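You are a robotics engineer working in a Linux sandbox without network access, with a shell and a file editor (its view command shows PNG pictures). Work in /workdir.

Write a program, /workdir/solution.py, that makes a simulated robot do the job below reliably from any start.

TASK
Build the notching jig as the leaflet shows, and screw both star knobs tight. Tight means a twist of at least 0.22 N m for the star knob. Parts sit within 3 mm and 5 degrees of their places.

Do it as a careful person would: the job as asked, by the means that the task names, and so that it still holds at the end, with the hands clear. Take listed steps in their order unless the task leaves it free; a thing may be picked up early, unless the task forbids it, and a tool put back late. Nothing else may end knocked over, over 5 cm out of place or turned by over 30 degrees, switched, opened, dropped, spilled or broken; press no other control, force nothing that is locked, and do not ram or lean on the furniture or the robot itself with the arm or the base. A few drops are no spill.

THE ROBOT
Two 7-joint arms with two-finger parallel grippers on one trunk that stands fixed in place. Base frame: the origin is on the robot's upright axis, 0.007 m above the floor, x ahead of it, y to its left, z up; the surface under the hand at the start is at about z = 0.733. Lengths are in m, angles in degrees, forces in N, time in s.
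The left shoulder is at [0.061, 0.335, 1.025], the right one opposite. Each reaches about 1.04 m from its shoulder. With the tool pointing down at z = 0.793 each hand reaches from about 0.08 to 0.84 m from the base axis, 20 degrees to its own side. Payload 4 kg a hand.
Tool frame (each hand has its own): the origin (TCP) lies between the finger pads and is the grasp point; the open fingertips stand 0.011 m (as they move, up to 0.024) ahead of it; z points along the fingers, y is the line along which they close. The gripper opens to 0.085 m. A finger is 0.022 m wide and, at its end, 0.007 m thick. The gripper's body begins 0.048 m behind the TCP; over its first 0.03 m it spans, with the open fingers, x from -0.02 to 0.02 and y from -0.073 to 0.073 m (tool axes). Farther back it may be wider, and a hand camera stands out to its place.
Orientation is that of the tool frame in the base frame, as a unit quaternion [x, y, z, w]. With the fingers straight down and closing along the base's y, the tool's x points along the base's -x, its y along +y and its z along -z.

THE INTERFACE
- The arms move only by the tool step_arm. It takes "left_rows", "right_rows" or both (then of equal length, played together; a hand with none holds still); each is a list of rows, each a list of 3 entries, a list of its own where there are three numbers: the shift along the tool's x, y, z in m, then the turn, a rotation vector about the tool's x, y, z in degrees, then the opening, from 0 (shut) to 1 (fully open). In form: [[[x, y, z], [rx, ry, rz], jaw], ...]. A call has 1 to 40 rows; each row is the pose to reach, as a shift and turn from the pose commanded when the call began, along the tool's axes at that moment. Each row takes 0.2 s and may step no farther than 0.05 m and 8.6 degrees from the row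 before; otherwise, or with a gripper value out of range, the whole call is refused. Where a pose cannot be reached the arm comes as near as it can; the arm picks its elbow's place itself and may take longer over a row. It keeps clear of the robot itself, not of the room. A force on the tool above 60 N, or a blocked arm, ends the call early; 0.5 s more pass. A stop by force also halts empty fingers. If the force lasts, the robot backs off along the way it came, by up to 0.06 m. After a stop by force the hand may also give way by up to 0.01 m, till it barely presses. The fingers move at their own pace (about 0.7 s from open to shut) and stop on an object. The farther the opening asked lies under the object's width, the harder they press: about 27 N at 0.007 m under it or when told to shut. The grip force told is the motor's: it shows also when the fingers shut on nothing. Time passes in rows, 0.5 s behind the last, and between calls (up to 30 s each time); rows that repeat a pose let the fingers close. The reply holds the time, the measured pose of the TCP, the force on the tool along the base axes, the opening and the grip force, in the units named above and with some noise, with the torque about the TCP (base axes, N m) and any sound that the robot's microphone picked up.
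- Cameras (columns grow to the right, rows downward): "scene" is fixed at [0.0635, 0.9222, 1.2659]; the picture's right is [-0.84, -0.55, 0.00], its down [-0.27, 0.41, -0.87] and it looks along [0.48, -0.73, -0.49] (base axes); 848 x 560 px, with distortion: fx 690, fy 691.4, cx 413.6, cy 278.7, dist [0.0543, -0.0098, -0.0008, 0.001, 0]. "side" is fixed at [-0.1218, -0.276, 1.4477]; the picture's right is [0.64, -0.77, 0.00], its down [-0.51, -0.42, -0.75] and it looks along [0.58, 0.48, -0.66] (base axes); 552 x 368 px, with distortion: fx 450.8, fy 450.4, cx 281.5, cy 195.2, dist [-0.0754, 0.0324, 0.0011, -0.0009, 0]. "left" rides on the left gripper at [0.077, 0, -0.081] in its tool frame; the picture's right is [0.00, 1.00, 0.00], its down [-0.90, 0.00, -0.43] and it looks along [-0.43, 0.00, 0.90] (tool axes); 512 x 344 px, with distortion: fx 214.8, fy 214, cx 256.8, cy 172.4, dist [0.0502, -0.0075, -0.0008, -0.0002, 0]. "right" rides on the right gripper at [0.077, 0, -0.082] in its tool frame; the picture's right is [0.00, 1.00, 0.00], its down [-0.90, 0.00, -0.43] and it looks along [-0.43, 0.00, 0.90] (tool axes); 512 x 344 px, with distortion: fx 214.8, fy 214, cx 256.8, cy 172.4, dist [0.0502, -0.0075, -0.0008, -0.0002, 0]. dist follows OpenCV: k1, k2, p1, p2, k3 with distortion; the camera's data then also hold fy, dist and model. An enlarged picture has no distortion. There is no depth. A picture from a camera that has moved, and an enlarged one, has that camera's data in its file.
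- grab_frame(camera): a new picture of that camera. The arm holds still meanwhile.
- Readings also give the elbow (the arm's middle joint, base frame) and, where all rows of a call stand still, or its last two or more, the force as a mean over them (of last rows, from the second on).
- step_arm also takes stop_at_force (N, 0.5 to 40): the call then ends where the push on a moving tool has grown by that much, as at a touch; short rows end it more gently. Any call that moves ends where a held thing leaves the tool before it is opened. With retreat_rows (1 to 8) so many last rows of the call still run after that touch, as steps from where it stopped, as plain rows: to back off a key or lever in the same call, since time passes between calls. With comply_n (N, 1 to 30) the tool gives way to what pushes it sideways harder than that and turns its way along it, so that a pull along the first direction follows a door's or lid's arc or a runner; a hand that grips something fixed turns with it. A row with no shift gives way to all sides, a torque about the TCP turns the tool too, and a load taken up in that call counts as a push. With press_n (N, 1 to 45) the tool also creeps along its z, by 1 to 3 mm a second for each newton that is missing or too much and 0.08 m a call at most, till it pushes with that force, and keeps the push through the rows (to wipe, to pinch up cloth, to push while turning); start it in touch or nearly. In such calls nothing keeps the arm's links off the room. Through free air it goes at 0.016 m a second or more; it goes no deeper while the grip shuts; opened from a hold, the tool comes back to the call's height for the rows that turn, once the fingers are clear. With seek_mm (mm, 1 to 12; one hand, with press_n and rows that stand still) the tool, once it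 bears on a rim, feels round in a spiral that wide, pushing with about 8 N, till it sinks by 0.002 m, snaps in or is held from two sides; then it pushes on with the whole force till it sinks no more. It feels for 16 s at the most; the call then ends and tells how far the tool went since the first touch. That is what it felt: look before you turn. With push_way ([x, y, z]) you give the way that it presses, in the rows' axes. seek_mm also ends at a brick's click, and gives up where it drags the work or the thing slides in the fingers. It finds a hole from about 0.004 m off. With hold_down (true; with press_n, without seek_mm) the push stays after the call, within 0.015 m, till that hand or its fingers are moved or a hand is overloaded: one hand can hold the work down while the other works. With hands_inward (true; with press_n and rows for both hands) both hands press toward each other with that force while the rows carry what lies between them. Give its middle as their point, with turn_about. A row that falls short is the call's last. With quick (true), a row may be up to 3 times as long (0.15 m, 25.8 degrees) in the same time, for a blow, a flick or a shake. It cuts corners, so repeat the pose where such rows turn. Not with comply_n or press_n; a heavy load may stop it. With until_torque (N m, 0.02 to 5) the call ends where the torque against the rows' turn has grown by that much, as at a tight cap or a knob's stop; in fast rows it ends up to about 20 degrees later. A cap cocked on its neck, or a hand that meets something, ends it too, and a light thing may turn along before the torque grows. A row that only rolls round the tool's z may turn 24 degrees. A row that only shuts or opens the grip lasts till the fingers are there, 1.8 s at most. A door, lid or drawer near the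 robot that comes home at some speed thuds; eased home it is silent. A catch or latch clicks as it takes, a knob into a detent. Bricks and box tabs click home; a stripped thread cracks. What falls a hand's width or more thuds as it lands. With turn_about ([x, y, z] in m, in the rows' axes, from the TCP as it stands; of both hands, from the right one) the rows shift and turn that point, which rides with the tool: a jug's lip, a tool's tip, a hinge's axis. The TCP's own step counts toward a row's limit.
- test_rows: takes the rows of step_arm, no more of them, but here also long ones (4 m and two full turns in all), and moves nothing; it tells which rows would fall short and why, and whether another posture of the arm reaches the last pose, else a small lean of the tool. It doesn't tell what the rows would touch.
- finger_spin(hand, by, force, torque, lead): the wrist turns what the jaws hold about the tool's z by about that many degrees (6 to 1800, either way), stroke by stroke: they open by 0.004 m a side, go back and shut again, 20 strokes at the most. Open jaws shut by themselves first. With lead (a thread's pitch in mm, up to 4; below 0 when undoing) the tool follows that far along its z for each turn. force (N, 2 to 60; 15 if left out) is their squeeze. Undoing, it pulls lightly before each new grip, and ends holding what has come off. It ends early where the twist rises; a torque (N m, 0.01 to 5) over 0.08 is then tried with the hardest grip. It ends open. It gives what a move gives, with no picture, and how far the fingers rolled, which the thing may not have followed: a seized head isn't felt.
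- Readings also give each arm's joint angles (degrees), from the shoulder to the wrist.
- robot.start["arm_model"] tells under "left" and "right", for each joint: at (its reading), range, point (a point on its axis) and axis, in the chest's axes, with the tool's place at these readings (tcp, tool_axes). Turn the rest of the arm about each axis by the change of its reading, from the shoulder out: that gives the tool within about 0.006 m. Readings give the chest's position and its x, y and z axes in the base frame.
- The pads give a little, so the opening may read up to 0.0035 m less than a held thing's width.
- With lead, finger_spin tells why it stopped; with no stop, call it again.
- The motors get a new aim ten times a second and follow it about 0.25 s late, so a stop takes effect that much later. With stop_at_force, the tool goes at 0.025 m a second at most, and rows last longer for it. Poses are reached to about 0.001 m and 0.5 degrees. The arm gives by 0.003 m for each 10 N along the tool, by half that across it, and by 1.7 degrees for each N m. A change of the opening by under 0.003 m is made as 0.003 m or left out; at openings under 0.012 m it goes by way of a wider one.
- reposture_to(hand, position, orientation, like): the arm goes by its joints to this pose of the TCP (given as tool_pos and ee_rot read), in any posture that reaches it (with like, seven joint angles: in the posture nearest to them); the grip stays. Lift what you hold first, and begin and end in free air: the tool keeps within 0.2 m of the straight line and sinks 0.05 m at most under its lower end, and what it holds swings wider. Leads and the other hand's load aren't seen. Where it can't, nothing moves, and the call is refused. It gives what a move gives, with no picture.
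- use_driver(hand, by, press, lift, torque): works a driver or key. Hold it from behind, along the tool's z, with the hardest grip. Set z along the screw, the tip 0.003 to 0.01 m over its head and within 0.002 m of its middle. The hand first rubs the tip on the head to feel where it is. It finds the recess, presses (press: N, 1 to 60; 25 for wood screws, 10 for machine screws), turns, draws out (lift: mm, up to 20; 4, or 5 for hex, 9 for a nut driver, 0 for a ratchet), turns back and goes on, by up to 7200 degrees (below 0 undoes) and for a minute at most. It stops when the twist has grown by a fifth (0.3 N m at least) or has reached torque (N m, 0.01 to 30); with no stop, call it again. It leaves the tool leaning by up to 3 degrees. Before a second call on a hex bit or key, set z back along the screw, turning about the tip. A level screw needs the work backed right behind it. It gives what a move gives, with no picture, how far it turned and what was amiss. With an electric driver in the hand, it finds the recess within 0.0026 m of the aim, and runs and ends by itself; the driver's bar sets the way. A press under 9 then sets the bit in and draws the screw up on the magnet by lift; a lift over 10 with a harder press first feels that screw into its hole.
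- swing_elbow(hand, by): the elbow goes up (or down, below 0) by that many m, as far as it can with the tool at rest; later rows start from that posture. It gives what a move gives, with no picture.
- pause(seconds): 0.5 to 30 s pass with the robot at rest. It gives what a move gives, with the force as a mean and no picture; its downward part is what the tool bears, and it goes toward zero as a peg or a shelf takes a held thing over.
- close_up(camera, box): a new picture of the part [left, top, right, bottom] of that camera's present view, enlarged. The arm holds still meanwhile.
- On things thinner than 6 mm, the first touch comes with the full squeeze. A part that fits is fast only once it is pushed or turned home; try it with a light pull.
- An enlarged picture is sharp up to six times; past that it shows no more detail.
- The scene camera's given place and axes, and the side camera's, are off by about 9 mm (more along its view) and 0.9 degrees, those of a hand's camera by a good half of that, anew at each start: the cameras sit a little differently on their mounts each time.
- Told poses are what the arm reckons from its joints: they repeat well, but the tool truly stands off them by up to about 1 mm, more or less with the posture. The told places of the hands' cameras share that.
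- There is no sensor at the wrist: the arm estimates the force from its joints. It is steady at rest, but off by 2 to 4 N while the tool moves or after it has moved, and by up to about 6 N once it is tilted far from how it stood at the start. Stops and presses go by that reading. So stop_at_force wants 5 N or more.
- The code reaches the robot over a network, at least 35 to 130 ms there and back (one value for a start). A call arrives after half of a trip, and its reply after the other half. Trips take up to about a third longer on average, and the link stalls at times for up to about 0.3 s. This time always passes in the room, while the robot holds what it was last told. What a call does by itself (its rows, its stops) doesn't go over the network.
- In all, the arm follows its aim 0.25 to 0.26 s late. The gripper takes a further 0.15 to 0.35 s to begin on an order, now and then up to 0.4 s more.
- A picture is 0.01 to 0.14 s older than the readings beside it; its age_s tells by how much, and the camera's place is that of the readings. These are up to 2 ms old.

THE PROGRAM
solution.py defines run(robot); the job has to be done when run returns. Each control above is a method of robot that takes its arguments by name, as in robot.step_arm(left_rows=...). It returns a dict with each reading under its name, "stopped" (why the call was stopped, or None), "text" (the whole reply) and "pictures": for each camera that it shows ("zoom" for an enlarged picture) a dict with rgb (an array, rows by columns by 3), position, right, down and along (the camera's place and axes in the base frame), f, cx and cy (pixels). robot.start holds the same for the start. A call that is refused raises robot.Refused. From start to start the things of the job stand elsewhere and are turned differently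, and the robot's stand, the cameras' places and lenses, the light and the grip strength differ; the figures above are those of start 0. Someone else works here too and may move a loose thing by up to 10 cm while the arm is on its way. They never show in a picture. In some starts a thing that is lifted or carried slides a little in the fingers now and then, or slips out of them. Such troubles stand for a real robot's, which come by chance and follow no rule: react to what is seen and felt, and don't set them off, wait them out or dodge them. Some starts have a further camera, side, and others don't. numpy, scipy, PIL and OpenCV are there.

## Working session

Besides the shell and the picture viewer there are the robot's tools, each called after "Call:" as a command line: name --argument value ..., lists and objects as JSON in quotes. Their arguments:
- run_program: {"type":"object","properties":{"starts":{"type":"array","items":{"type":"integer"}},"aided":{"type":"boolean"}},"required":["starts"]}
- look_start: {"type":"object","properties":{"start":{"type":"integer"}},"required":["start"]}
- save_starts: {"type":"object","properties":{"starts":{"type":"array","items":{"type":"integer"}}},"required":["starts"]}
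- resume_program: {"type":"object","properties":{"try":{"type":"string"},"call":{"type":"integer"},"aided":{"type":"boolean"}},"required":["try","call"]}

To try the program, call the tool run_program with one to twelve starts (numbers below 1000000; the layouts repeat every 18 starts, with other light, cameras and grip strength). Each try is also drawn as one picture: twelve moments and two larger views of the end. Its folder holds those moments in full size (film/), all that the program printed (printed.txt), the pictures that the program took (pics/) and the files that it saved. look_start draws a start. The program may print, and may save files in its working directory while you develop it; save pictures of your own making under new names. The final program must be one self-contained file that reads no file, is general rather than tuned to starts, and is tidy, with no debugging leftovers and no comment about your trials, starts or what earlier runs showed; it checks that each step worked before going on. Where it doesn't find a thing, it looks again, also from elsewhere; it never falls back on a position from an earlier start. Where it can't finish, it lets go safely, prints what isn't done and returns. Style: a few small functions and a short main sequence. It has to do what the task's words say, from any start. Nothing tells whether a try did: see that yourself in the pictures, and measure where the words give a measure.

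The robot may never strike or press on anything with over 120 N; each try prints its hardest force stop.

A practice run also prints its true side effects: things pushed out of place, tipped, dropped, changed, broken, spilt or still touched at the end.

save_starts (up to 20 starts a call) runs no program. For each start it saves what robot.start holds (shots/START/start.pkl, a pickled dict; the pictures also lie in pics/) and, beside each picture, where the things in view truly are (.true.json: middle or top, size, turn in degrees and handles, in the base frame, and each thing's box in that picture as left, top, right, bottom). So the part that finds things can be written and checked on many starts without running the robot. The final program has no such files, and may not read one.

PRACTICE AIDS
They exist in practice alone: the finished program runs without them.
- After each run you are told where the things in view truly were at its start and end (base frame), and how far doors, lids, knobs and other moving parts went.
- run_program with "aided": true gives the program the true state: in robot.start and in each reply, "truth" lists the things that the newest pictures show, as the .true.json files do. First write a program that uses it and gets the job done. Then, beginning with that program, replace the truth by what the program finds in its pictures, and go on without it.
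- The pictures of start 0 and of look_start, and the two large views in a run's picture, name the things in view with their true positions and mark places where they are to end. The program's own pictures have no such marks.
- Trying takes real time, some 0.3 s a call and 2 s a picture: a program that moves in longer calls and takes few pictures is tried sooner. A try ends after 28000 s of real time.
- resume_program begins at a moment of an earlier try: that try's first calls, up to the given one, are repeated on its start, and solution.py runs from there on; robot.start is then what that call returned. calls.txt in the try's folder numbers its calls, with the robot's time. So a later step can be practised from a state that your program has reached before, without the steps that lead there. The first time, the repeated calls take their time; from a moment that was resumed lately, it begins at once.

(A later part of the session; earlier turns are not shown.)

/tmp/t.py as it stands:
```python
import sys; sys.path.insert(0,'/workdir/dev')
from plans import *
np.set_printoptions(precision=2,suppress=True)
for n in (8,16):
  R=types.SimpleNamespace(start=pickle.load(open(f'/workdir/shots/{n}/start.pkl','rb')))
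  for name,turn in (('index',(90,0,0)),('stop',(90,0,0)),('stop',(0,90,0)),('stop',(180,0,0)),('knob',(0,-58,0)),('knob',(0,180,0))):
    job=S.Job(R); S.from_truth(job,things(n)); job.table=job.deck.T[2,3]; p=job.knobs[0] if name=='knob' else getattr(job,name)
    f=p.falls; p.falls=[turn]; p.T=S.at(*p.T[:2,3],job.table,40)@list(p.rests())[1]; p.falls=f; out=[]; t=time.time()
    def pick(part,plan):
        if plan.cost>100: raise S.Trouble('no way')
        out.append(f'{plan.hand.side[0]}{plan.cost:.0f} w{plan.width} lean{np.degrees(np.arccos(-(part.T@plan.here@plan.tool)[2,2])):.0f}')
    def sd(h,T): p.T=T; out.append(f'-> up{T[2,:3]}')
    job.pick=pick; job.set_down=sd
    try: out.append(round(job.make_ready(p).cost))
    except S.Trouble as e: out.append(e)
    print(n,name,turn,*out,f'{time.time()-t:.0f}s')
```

```bash
cd /workdir && wc -l dev/src/*.py dev/tail_*.py && cat dev/build.sh && ls runs | tail -20 && df -h /workdir | tail -1
```

```text
  156 dev/src/a_geometry.py
   91 dev/src/b_shapes.py
  204 dev/src/c_fit.py
  185 dev/src/d_hand.py
   38 dev/src/e_find.py
  628 dev/src/f_job.py
   15 dev/src/g_main.py
   39 dev/tail_aided.py
   24 dev/tail_drop.py
   73 dev/tail_log.py
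   11 dev/tail_state.py
    1 dev/tail_x.py
 1465 total
#!/bin/bash
cd /workdir; cat dev/src/*.py > solution.py; for t in "$@"; do cat dev/tail_$t.py >> solution.py; done; python3 -m py_compile solution.py && rm -rf __pycache__
023_start16
024_start18
024_start19
024_start20
024_start21
024_start22
024_start23
024_start24
024_start25
024_start26
024_start27
024_start29
024_start31
025_start25
025_start26
026_start18
026_start22
026_start26
027_start18
027_start26
/dev/vda        252G  6.8G   75G   9% /
```

```bash
cd /workdir && cat dev/src/a_geometry.py dev/src/b_shapes.py
```

```text
"""Builds the notching jig in the leaflet's order and tightens its star knobs.

The parts are found by their outlines on the blue table and measured by fitting their edges in
the hand cameras' pictures. Poses are 4 x 4 matrices in the base frame; all lengths are in mm.
"""
import itertools
from collections import namedtuple
from contextlib import suppress
from functools import lru_cache
from operator import itemgetter

import cv2
import numpy as np
from numpy.linalg import inv, norm
from scipy.spatial import ConvexHull
from scipy.spatial.distance import cdist
from scipy.spatial.transform import Rotation

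UP = np.array([0.0, 0.0, 1.0])
FIRST = itemgetter(0)
TABLE_COLOUR = np.array([72.0, 92.0, 112.0])
CELL = 2
GRID = np.dstack(np.mgrid[120:1040:CELL, -480:800:CELL])  # where the parts are looked for
LEANS = range(-40, 41, 10)  # degrees by which a hand may lean on a part
CARRY_HEIGHT = 108  # above the table
LEAD = 1.25  # of the studs' thread
STROKE = 144  # degrees that a knob is turned with one grip
TIGHT = 0.22  # N m
ATTEMPTS = 6  # at any one step
SURE = 0.72  # share of a part's edges that has to show to leave no doubt

# Tones: the least and the most blueness, redness and brightness (the table's is about 0.8).
ANY = (-1.0, -1.0, 0.0), (1.0, 1.0, 99.0)
PALE = (-1.0, -1.0, 0.85), (0.08, 0.2, 99.0)
YELLOW = (-1.0, -1.0, 0.6), (-0.21, 0.2, 99.0)
GREY = (-0.14, -1.0, 0.6), (0.1, 0.04, 99.0)
DARK = (-1.0, -1.0, 0.0), (0.11, 0.27, 1.05)
RED = (-1.0, 0.27, 0.0), (0.0, 1.0, 99.0)


class Trouble(Exception):
    """A step did not work out."""


# ---------------------------------------------------------------- poses

def pose(shift=(0, 0, 0), turn=(0, 0, 0)):
    """The pose with this shift and this rotation vector (degrees)."""
    T = np.eye(4)
    T[:3, :3] = cv2.Rodrigues(np.radians(np.array(turn, float)))[0]
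    T[:3, 3] = shift
    return T


def at(x=0, y=0, z=0, yaw=0):
    return pose((x, y, z), (0, 0, yaw))


def offset(A, B):
    """Shift and rotation vector that lead from A to B, along A's axes."""
    T = inv(A) @ B
    return np.r_[T[:3, 3], Rotation.from_matrix(T[:3, :3]).as_rotvec(degrees=True)]


def apply(T, points):
    return np.asarray(points, float) @ T[:3, :3].T + T[:3, 3]


def wrap(angle, period=360):
    return (angle + period / 2) % period - period / 2


def bearing(v):
    return np.degrees(np.arctan2(v[1], v[0]))


def unit(v):
    return v / np.maximum(norm(v, axis=-1, keepdims=True), 1e-9)


# ---------------------------------------------------------------- shapes

class Shape:
    """Convex solids, with points and tangents along the edges that show in a picture."""

    def __init__(self):
        self.solids, self.corners, self.posts = [], [], []
        self.edges = np.zeros((0, 6))

    def solid(self, corners):
        self.corners.append(np.array(list(corners), float))
        self.solids.append(np.unique(ConvexHull(self.corners[-1]).equations.round(5), axis=0))
        return self

    def line(self, *points):
        for a, b in zip(np.array(points, float), np.array(points[1:], float)):
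            n = int(norm(b - a) / 0.713) + 1
            along = a + np.outer((np.arange(n) + 0.5) / n, b - a)
            self.edges = np.r_[self.edges, np.c_[along, np.tile(unit(b - a), (n, 1))]]
        return self

    def loop(self, *points):
        return self.line(*points, points[0])

    def ring(self, x, y, z, r):
        return self.loop(*circle(x, y, z, r, 48))

    def post(self, x, y, z0, z1, r):
        self.posts.append((x, y, z0, z1, r))
        return self.solid(np.r_[circle(x, y, z0, r, 10), circle(x, y, z1, r, 10)])

    def block(self, xs, ys, zs):
        return self.solid(itertools.product(xs, ys, zs))

    def profile(self, outline, width):
        """The edges of an outline in x and z that is drawn out along y."""
        for y in (-width / 2, width / 2):
            self.loop(*[(x, y, z) for x, z in outline])
        ways = unit(np.roll(outline, -1, axis=0) - np.array(outline, float))
        for (x, z), before, after in zip(outline, np.roll(ways, 1, axis=0), ways):
            if before @ after < 0.87:
                self.line((x, -width / 2, z), (x, width / 2, z))
        return self

    def edges_from(self, eye):
        """All edges, with the flanks of the posts as this eye sees them."""
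        edges = [self.edges]
        for x, y, z0, z1, r in self.posts:
            way = eye[:2] - (x, y)
            spread = np.arccos(min(1, r / norm(way)))
            for a in np.radians(bearing(way)) + np.array([-spread, spread]):
                edges.append([(x + r * np.cos(a), y + r * np.sin(a), z, 0, 0, 1)
                              for z in np.linspace(z0, z1, int((z1 - z0) / 0.713) + 1)])
        return np.vstack(edges)

    def hides(self, points, eye):
        """Which points cannot be seen from the eye (all in the shape's own frame)."""
        hidden = np.zeros(len(points), bool)
        rays = unit(eye - points)
        for planes in self.solids:
            rate = rays @ planes[:, :3].T + 1e-9
            meets = -(points @ planes[:, :3].T + planes[:, 3]) / rate
            enters = np.where(rate < 0, meets, 0).max(axis=1).clip(0)
            hidden |= np.where(rate > 0, meets, np.inf).min(axis=1) - enters > 0.7
        return hidden

    def distance(self, points):
        """About how far each point lies outside the shape."""
        return np.min([(points @ s[:, :3].T + s[:, 3]).max(axis=1) for s in self.solids], axis=0)


def circle(x, y, z, r, n):
    a = np.arange(n) * 2 * np.pi / n
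    return np.c_[x + r * np.cos(a), y + r * np.sin(a), np.full(n, z)]


def slab(length, width, z0, z1):
    x, y = length / 2, width / 2
    return Shape().profile([(-x, z0), (x, z0), (x, z1), (-x, z1)], width).block((-x, x), (-y, y), (z0, z1))


def hump(half, foot, top):
    side = [(half, foot), (22, foot + 0.8 * (top - foot)), (10, top)]
    return side + [(-x, z) for x, z in side[::-1]]


def deck_shape():
    shape = slab(300, 170, 8, 20).loop((48.7, 27.5, 20), (55.3, 27.5, 20), (55.3, 68.5, 20), (48.7, 68.5, 20))
    for side in (-1, 1):
        shape.line((0.45 * side, -85, 20), (0.45 * side, 85, 20))
        shape.post(125 * side, 58, 20, 71.5, 4).ring(125 * side, 58, 73.2, 3)
        shape.post(100 * side, -70, 20, 32.8, 4).ring(100 * side, -70, 20, 4).ring(100 * side, -70, 32.8, 4)
    return shape


def index_shape():
    return slab(40, 6, 1, 17).line((19, -2, 18), (19, 2, 18)).line((-19, -2, 18), (-19, 2, 18))


def fence_shape():
    top, ys = hump(41, 42, 62), (-10, 10)
    outline = [(-150, 0), (48, 0), (48, 12.6), (56, 12.6), (56, 0), (150, 0), (150, 42), *top,
               (-52.5, 42), (-52.5, 34), (-83.5, 34), (-83.5, 42), (-150, 42)]
    shape = Shape().profile(outline, 20).ring(-125, 0, 42, 4.5).ring(125, 0, 42, 4.5)
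    shape.block((-150, -83.5), ys, (0, 42)).block((-84, -52), ys, (0, 34)).block((-52.5, 150), ys, (0, 42))
    return shape.solid((x, y, z) for x, z in top for y in ys)


def bridge_shape():
    top, ys = hump(40, 24, 38), (-9, 9)
    shape = Shape().profile([(-150, 0), (150, 0), (150, 24), *top, (-150, 24)], 18)
    shape.ring(-100, 0, 24, 4.25).ring(100, 0, 24, 4.25).block((-150, 150), ys, (0, 24))
    return shape.solid((x, y, z) for x, z in top for y in ys)


def stop_shape():
    side, ys = [(10.4, 30.2), (10.4, 0.3), (20.2, 0.3), (20.2, 47.7)], (-14.7, 14.7)
    shape = Shape().profile(side + [(-x, z) for x, z in side[::-1]], 29.4).block((-20.2, 20.2), ys, (30.2, 47.7))
    return shape.block((-20.2, -10.4), ys, (0.3, 47.7)).block((10.4, 20.2), ys, (0.3, 47.7))


def washer_shape():
    return Shape().post(0, 0, 0, 3, 12).ring(0, 0, 0, 12).ring(0, 0, 3, 12).ring(0, 0, 3, 4.3)


def knob_shape():
    shape = Shape().post(0, 0, 0, 13, 9.1).ring(0, 0, 0, 9.1).ring(0, 0, 25.4, 6)
    rims = [circle(0, 0, z, 17 + 2.85 * np.cos(np.arange(50) * np.pi / 5), 50) for z in (13.2, 24.7)]
    for lobe in range(0, 50, 10):
        shape.solid(rim[(lobe + k) % 50] for rim in rims for k in (-5, -1, 0, 1, 5, 25))
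    return shape.loop(*rims[0]).loop(*rims[1])


def holder_shape():
    shape = slab(160, 80, 0, 14).loop((51, -21, 14), (59, -21, 14), (59, 21, 14), (51, 21, 14))
    return shape.post(-52, 0, 14, 24, 8).post(2, 0, 14, 24, 8)


def leaflet_shape():
    """The leaflet on its stand, leaning back along y."""
    shape = Shape().loop((-210, -96, 0), (210, -96, 0), (210, 38, 265), (-210, 38, 265))
    return shape.solid((x, y, z) for x in (-210, 210) for y, z in ((-96, 0), (96, 0), (38, 265)))


def fingertips(opening):
    """How far the fingertips stand ahead of the TCP."""
    return np.sqrt(57.15 ** 2 - (opening / 2 - 6) ** 2) - 33.15


def gripper_shape(opening):
    shape, y, z = Shape(), opening / 2, fingertips(opening)
    for side in (-1, 1):
        shape.block((-11.5, 11.5), (side * (y - 0.5), side * (y + 8.5)), (z - 40, z + 0.3))
        shape.solid((x, side * (y + out), z - back) for x in (-9, 9) for out, back in ((5, 2), (15, 12), (18, 45), (5, 45)))
        knuckle = [(y - 1, z - 39), (y + 22, z - 39), (y + 34, z - 52), (73, -66), (50, -90), (5, -90)]
        shape.solid((x, side * out, along) for x in (-21, 21) for out, along in knuckle)
    return shape.solid((side * x, y, z) for side in (-1, 1) for x, z in ((11, -48), (24, -55), (24, -90)) for y in (-40, 40))


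@lru_cache
def hand_points(opening):
    """Points all over a hand, its camera and its wrist, to judge the room that it needs."""
    shape = gripper_shape(opening).block((55, 110), (-24, 24), (-115, -66)).block((-70, 100), (-48, 48), (-310, -100))
    spans = [np.linspace(a, b, 5) for corners in shape.corners for a, b in itertools.combinations(corners, 2)]
    return np.unique(np.vstack(spans).round(2), axis=0)
```

```bash
cd /workdir && cat dev/src/c_fit.py dev/src/d_hand.py
```

```text
# ---------------------------------------------------------------- measuring by edges

class Body:
    """Something whose pose T can be fitted: a part, a hand's stance, or a camera on its hand.
    A body that is attached to a carrier moves with it."""

    def __init__(self, T, shape=None, name=""):
        self.local, self.carrier, self.shape, self.name = T, None, shape, name

    @property
    def T(self):
        return self.carrier.T @ self.local if self.carrier else self.local

    @T.setter
    def T(self, T):
        self.local = inv(self.carrier.T) @ T if self.carrier else T

    def attach(self, carrier):
        T, self.carrier = self.T, carrier
        self.T = T

    def gap(self, points):
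        return self.shape.distance(apply(inv(self.T), points)).min()

    def hides(self, points, eye):
        back = inv(self.T)
        return self.shape.hides(apply(back, points), apply(back, eye))


class View:
    """A hand camera's picture. The hand's stance carries the fingers' shape."""

    def __init__(self, picture, stance, mount):
        self.stance, self.mount = stance, mount
        self.f, self.middle = picture["f"], np.array([picture["cx"], picture["cy"]])
        self.rgb = balanced(picture["rgb"].astype(np.float32))

    @property
    def camera(self):
        return self.stance.T @ self.mount.T

    def project(self, points):
        p = apply(inv(self.camera), points)
        return self.middle + self.f * p[..., :2] / np.maximum(p[..., 2:], 1)

    def shows(self, points, others=(), rim=4):
        """Which points lie in the picture, hidden by neither the fingers nor the others."""
        px = self.project(points)
        seen = np.all((px > rim) & (px < np.array(self.rgb.shape[1::-1]) - 1 - rim), axis=1)
        for body in (self.stance, *others):
            seen[seen] = ~body.hides(points[seen], self.camera[:3, 3])
        return seen


def blueness(rgb):
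    return (rgb[..., 2] - rgb[..., 0]) / (rgb[..., 2] + rgb[..., 0] + 6)


def balanced(rgb):
    """The picture without its colour cast, as judged by the table."""
    table = (blueness(cv2.blur(rgb, (5, 5))) > 0.09) & (rgb[..., 2] > 45)
    if table.mean() < 0.03:
        return rgb
    gain = TABLE_COLOUR / np.median(rgb[table], axis=0)
    return rgb * (gain / gain[1]).astype(np.float32)


def like_table(rgb):
    return np.clip((blueness(rgb) - 0.08) / 0.07, 0, 1)


def sample(image, px):
    px = px.astype(np.float32)
    return cv2.remap(image, px[..., 0], px[..., 1], cv2.INTER_LINEAR, borderMode=cv2.BORDER_REPLICATE)


class Edges:
    """The visible edge points of a part in a view, and the contrast found across each of them."""

    def __init__(self, view, part, scene, reach):
        self.view, self.part = view, part
        eye = view.camera[:3, 3]
        edges = part.shape.edges_from(apply(inv(part.T), eye))
        edges = edges[view.shows(apply(part.T, edges[:, :3]))]
        edges = edges[::len(edges) // 500 + 1]
        edges = edges[view.shows(apply(part.T, edges[:, :3]), {part, *scene})]
        self.points = edges[:, :3]
        if len(edges) == 0:
            return
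        world, tangents = apply(part.T, self.points), edges[:, 3:] @ part.T[:3, :3].T
        self.px = view.project(world)
        along = unit(view.project(world + 0.1 * tangents) - self.px)
        self.normals = along[:, ::-1] * (1, -1)
        self.scale = view.f / apply(inv(view.camera), world)[:, 2]
        span = np.ceil(reach * np.median(self.scale)) + 4
        self.steps = np.arange(-span, span + 0.1, 0.5)
        across = self.px[:, None] + self.steps[:, None] * self.normals[:, None]
        colours = np.mean([sample(view.rgb, across + k * along[:, None]) for k in (-1.5, -0.5, 0.5, 1.5)], axis=0)
        colours = cv2.GaussianBlur(colours, (9, 1), 1.4)
        self.slope = norm(np.gradient(colours, 0.5, axis=1), axis=2)
        contrast = self.slope / (norm(colours, axis=2) + 40)
        peaks = (self.slope >= np.roll(self.slope, 1, 1)) & (self.slope > np.roll(self.slope, -1, 1))
        peaks[:, :2] = peaks[:, -2:] = False
        self.merit = peaks * contrast ** 2 / (contrast ** 2 + 0.04 ** 2) * self.plausible(world, colours, scene)

    def plausible(self, world, colours, scene):
        """Favours steps that have the table on just the side where the model has it."""
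        eye = self.view.camera[:3, 3]
        aside = self.normals @ self.view.camera[:3, :2].T * np.maximum(0.8, 1.2 / self.scale)[:, None]
        table = like_table(colours)
        merit = 1.0
        for sign in (-1, 1):
            behind = eye + 1.5 * (world + sign * aside - eye)
            covered = np.any([body.hides(behind, eye) for body in {self.part, *scene}], axis=0)
            seen = table[:, np.clip(np.arange(len(self.steps)) + sign * 5, 0, len(self.steps) - 1)]
            merit = merit * np.where(covered[:, None], 1 - 0.7 * seen, 0.4 + 0.6 * seen)
        return merit

    def match(self, reach):
        """For each point: how many pixels off the best step near it lies, and its merit."""
        now = ((self.view.project(apply(self.part.T, self.points)) - self.px) * self.normals).sum(axis=1)
        spread = np.maximum(reach * self.scale, 1.5)[:, None]
        rows = np.arange(len(now))
        k = np.argmax(self.merit * np.exp(-((self.steps - now[:, None]) / spread) ** 2), axis=1)
        k = k.clip(1, len(self.steps) - 2)
        a, b, c = (self.slope[rows, k + i] for i in (-1, 0, 1))
        fine = (0.25 * (a - c) / np.minimum(a - 2 * b + c, -1e-6)).clip(-0.5, 0.5)
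        return self.steps[k] + fine - now, self.merit[rows, k]

    def rates(self, free):
        """How the points move across their edges, in pixels, as each free body shifts and turns."""
        camera, world = self.view.camera, apply(self.part.T, self.points)
        p = apply(inv(camera), world)
        pull = np.c_[self.normals, -(self.normals * p[:, :2]).sum(axis=1) / p[:, 2]]
        pull = pull @ camera[:3, :3].T * (self.view.f / p[:, 2:])
        frames = {self.part: (self.part.T, 1), self.view.stance: (self.view.stance.T, -1), self.view.mount: (camera, -1)}
        J = np.zeros((len(p), len(free), 6))
        for i, body in enumerate(free):
            if body in frames:
                T, sign = frames[body]
                own = sign * pull @ T[:3, :3]
                J[:, i] = np.c_[own, np.radians(np.cross(apply(inv(T), world), own))]
        return J.reshape(len(p), -1)


def fit(views, parts, free, reach, scene=()):
    """Moves the free bodies ({body: leeway in its six ways}) till the parts' edges lie on those
    in the pictures, looking `reach` mm to each side. Returns how well they agree then."""
    before = {body: body.T for body in free}
    stiffness = 1 / np.concatenate([np.array(v, float) for v in free.values()]) ** 2
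    while True:
        found = [Edges(view, part, (*parts, *scene), 1.5 * reach) for view in views for part in parts]
        found = [edges for edges in found if len(edges.points)]
        for _ in range(8):
            H = np.diag(stiffness)
            g = stiffness * np.concatenate([offset(body.T, before[body]) for body in free])
            for edges in found:
                miss, merit = edges.match(reach)
                weight = merit / (1 + (miss / np.maximum(reach * edges.scale, 1)) ** 2) ** 2
                weight /= np.maximum(reach * edges.scale / 2, 1.2) ** 2
                J = edges.rates(free)
                H, g = H + J.T @ (J * weight[:, None]), g + J.T @ (weight * miss)
            for body, step in zip(free, np.linalg.solve(H, g).reshape(-1, 6)):
                body.T = body.T @ pose(step[:3], step[3:])
            reach *= 0.85
        if reach < 0.3:
            return agreement(views, parts, scene)


def agreement(views, parts, scene=()):
    """The share of edge points that lie on edges in the pictures, both along and across the parts."""
    met, counted = np.zeros(3), np.full(3, 2.0)
    for view, part in itertools.product(views, parts):
        edges = Edges(view, part, (*parts, *scene), 0.5)
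        if len(edges.points):
            miss, merit = edges.match(0.3)
            weights = abs(unit(edges.rates([part])[:, :3]))
            met += ((abs(miss) < np.maximum(1, 0.3 * edges.scale)) & (merit > 0.15)) @ weights
            counted += weights.sum(axis=0)
    return 2 / (counted / (met + 0.01))[:2].sum()


def best_of(options):
    """Of several (agreement, pose), the one that agrees best."""
    return max(options, key=FIRST, default=(0, None))


def follow_slide(views, part, across, scene):
    """Follows a held part that has sunk, shifted or, least likely, turned between the pads,
    which face `across` it. Returns how well it agrees with the views then."""
    start, still, sunk = part.T, agreement(views, [part], scene), []
    if still > 0.85:
        return still
    for drop in np.arange(-6, 30, 0.5):
        part.T = at(z=-drop) @ start
        sunk.append((agreement(views, [part], scene), part.T))
    options = [(still + 0.15, start), best_of(sunk)]
    for part.T, reach, turn in ((options[1][1], 1, 0), (options[1][1], 4, 5), (start, 4, 0), (start, 4, 5), (start, 8, 5)):
        share = fit(views, [part], {part: np.r_[3 - 2.5 * across, 0.03 + turn * (across + 0.1)]}, reach, scene)
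        options.append((share - 0.15 * (turn > 0), part.T))
    share, part.T = best_of(options)
    return share


# ---------------------------------------------------------------- hands

DOWN = pose(turn=(0, 180, 0))


def upright(place, yaw, lean=(0, 0, 0)):
    """A tool pose that points down, turned by yaw and then leant by a level rotation vector."""
    return pose(place, lean) @ at(yaw=yaw) @ DOWN


def yaw_and_lean(T):
    lean = unit(np.cross(-UP, T[:3, 2])) * np.degrees(np.arccos(np.clip(-T[2, 2], -1, 1)))
    return bearing((pose(turn=-lean) @ T @ DOWN)[:, 0]), lean


def camera_pose(picture):
    axes = Rotation.from_matrix(np.c_[picture["right"], picture["down"], picture["along"]])
    return pose(1000 * np.array(picture["position"]), axes.as_rotvec(degrees=True))


class Hand:
    """One arm with its gripper and its camera. T is the tool's measured pose."""

    def __init__(self, robot, side):
        self.robot, self.side, self.opening, self.load = robot, side, 85, None
        self.sign = 1 if side == "left" else -1
        self.note(robot.start)
        model = robot.start["arm_model"][side]
        joints = 1000 * np.array([*model["point"][1::2], model["tcp"]])
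        self.shoulder = 1000 * np.array(robot.start["chest position"]) + joints[0]
        self.upper_arm, self.forearm, self.length = norm(np.diff(joints, axis=0), axis=1)
        self.lens = robot.start["pictures"][side]
        self.told_mount = inv(self.T) @ camera_pose(self.lens)
        self.mount = Body(self.told_mount)
        self.rest = upright((330, 500 * self.sign, 1060), 180 + 30 * self.sign)

    def note(self, reply):
        self.reply = reply
        turn = Rotation.from_quat(self.reading("ee_rot")).as_rotvec(degrees=True)
        self.T = pose(1000 * self.reading("tool_pos"), turn)
        return reply["stopped"]

    def reading(self, name):
        return np.array(self.reply[f"{self.side}_{name}"])

    @property
    def width(self):
        return 1000 * float(self.reading("gripper_width"))

    def joints(self, T):
        """Where elbow and wrist are for this tool pose, with the elbow up."""
        wrist = T[:3, 3] - self.length * T[:3, 2]
        far, way = norm(wrist - self.shoulder), unit(wrist - self.shoulder)
        along = np.clip((self.forearm ** 2 - self.upper_arm ** 2 + far ** 2) / (2 * far * self.forearm), -1, 1)
        return wrist - self.forearm * (along * way - np.sqrt(1 - along ** 2) * unit(UP - way * way[2])), wrist

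    def links(self, T):
        """Points along the arm."""
        elbow, wrist = self.joints(T)
        joints = [self.shoulder, elbow, wrist, apply(T, (0, 0, -90))]
        return np.vstack([np.linspace(a, b, 8) for a, b in zip(joints, joints[1:])])

    def posture(self, T):
        """The arm's stretch (1 is straight), the wrist's bend and its roll."""
        elbow, wrist = self.joints(T)
        forearm = unit(wrist - elbow) @ T[:3, :3]
        return norm(wrist - self.shoulder) / (self.upper_arm + self.forearm), np.degrees(np.arccos(forearm[2])), bearing(forearm)

    def strain(self, T):
        """How awkward a pose is for this arm; infinite where it is out of reach."""
        stretch, bend, roll = self.posture(T)
        if not (0.345 < stretch < 0.985 and 12 < bend < 110):
            return np.inf
        return (30 * max(stretch - 0.93, 0.42 - stretch, 0) + max(30 - bend, 0) / 10
                + abs(roll) / 400 + max(abs(roll) - 150, 0) / 8)

    def play(self, poses, start=None, **options):
        """One call through these poses; tells why it was stopped, if it was."""
        steps = [offset(self.T if start is None else start, T) for T in poses]
        rows = [[(step[:3] / 1000).tolist(), step[3:].tolist(), float(self.opening) / 85] for step in steps]
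        stopped = self.note(self.robot.step_arm(**{f"{self.side}_rows": rows}, **options))
        if self.load and self.width < 3:
            lost, self.load = self.load, None
            lost.carrier = lost.local = None
            raise Trouble(f"the {lost.name} slipped out of the fingers")
        return stopped

    def route(self, goal, detour=0, pace=30):
        """Poses on the way to the goal, turning the way that the wrist allows. With a detour the
        turn is made that much nearer to the robot."""
        (yaw, lean), (goal_yaw, goal_lean) = yaw_and_lean(self.T), yaw_and_lean(goal)
        wrist = -self.sign * self.reading("joint angles")[6]
        roll = self.posture(goal)[2] - wrist - wrap(self.posture(self.T)[2] - wrist)
        turn = roll + wrap(goal_yaw - yaw - roll)
        stops = [np.r_[self.T[:3, 3], yaw, lean], np.r_[goal[:3, 3], yaw + turn, goal_lean]]
        if detour:
            middle = (stops[0][:3] + stops[1][:3]) / 2
            middle += detour * unit((self.shoulder - middle) * (1, 1, 0))
            stops[1:1] = [np.r_[middle, stop[3:]] for stop in stops]
        poses = []
        for a, b in zip(stops, stops[1:]):
            rows = int(max(norm((b - a)[:3]) / pace, norm((b - a)[3:]) / 7)) + 1
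            poses += [upright(v[:3], v[3], v[4:]) for v in np.linspace(a, b, rows + 1)[1:]]
        return poses

    def follow(self, poses):
        poses, start = [*poses, poses[-1], poses[-1]], self.T
        for k in range(0, len(poses), 16):
            stopped = self.play(poses[k:k + 16], start)
            start = poses[k:k + 16][-1]
            miss = offset(self.T, start)
            if stopped or norm(miss[:3]) > 15 or norm(miss[3:]) > 6:
                raise Trouble(f"the {self.side} hand's move ended early ({stopped or 'out of reach'})")

    def move(self, goal, pace=30):
        self.follow(self.route(goal, pace=pace))

    def settle(self, goal, within=0.3):
        """Small corrections, till the tool stands right over the goal."""
        for attempt in range(10):
            aside, turned = norm(goal[:2, 3] - self.T[:2, 3]), abs(offset(self.T, goal)[3:]).max()
            if max(aside, turned, abs(goal[2, 3] - self.T[2, 3]) / 3) < within * (1 + attempt / 10):
                return
            self.move(goal)

    def lower(self, by, step=1.5, force=8):
        """Straight down, stopping at a touch. Returns how far the tool stayed short."""
        floor = self.T[2, 3] - by
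        depths = np.linspace(0, by, min(int(by / step), 37) + 2)[1:]
        self.play([at(z=-depth) @ self.T for depth in (*depths, by)], stop_at_force=force)
        return self.T[2, 3] - floor

    def rise(self, by):
        """Straight up, gently at first."""
        heights = by * np.linspace(0, 1, int(np.sqrt(by)) + 2)[1:] ** 2
        self.follow([at(z=height) @ self.T for height in heights])

    def press(self, **options):
        self.play([self.T] * 6, push_way=(-UP @ self.T[:3, :3]).tolist(), **options)

    def twist(self, about, by, pace=8, **options):
        """Turns clockwise round an upright thread, sinking as the thread does."""
        axis = at(*about[:3, 3])
        angles = [*np.linspace(0, by, int(abs(by) / pace) + 2)[1:], by]
        return self.play([axis @ at(z=-a * LEAD / 360, yaw=-a) @ inv(axis) @ self.T for a in angles], **options)

    def mean_twist(self, about, step):
        """Turns on in six small steps. The arm's estimate of the twist scatters, so it is averaged."""
        readings = []
        for _ in range(6):
            self.twist(about, step, 2)
            readings.append(self.reading("torque")[2])
        return np.mean(readings)

    def straighten(self):
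        """To the resting pose, with the elbow up."""
        like = [-self.sign * bearing(self.rest[:3, 3] - self.shoulder), 0, 0, 105, 0, 75, 0]
        if abs(self.reading("joint angles") - like).max() > 25 or norm(offset(self.T, self.rest)[:3]) > 20:
            self.note(self.robot.reposture_to(hand=self.side, position=(self.rest[:3, 3] / 1000).tolist(), like=like,
                                              orientation=Rotation.from_matrix(self.rest[:3, :3]).as_quat().tolist()))

    def jaws(self, opening):
        self.opening = opening
        self.play([self.T] * 3)

    def look(self, *regions):
        """One enlarged picture of each region (some points, or None for all there is to see)."""
        pictures = [self.robot.close_up(camera=self.side, box=self.box(region))["pictures"]["zoom"] for region in regions]
        self.T = camera_pose(pictures[-1]) @ inv(self.told_mount)
        stance = Body(self.T, gripper_shape(self.width))
        return [View(picture, stance, self.mount) for picture in pictures]

    def box(self, region):
        size = np.array(self.lens["rgb"].shape[1::-1])
        if region is None:
            return [0, 0, *size.tolist()]
        p = apply(inv(self.T @ self.mount.T), region)
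        rays = (p[:, :2] / np.maximum(p[:, 2:], 1)).clip(-2, 2)
        rays *= 1 + self.lens["dist"][0] * (rays ** 2).sum(axis=1, keepdims=True)
        px = (rays * self.lens["f"] + (self.lens["cx"], self.lens["cy"])).clip(0, size)
        half = size * np.clip(((np.ptp(px, axis=0) + 16) / size).max(), 1 / 6, 1) / 2
        middle = np.clip((px.min(axis=0) + px.max(axis=0)) / 2, half, size - half)
        return [int(v) for v in (*(middle - half), *(middle + half))]
```

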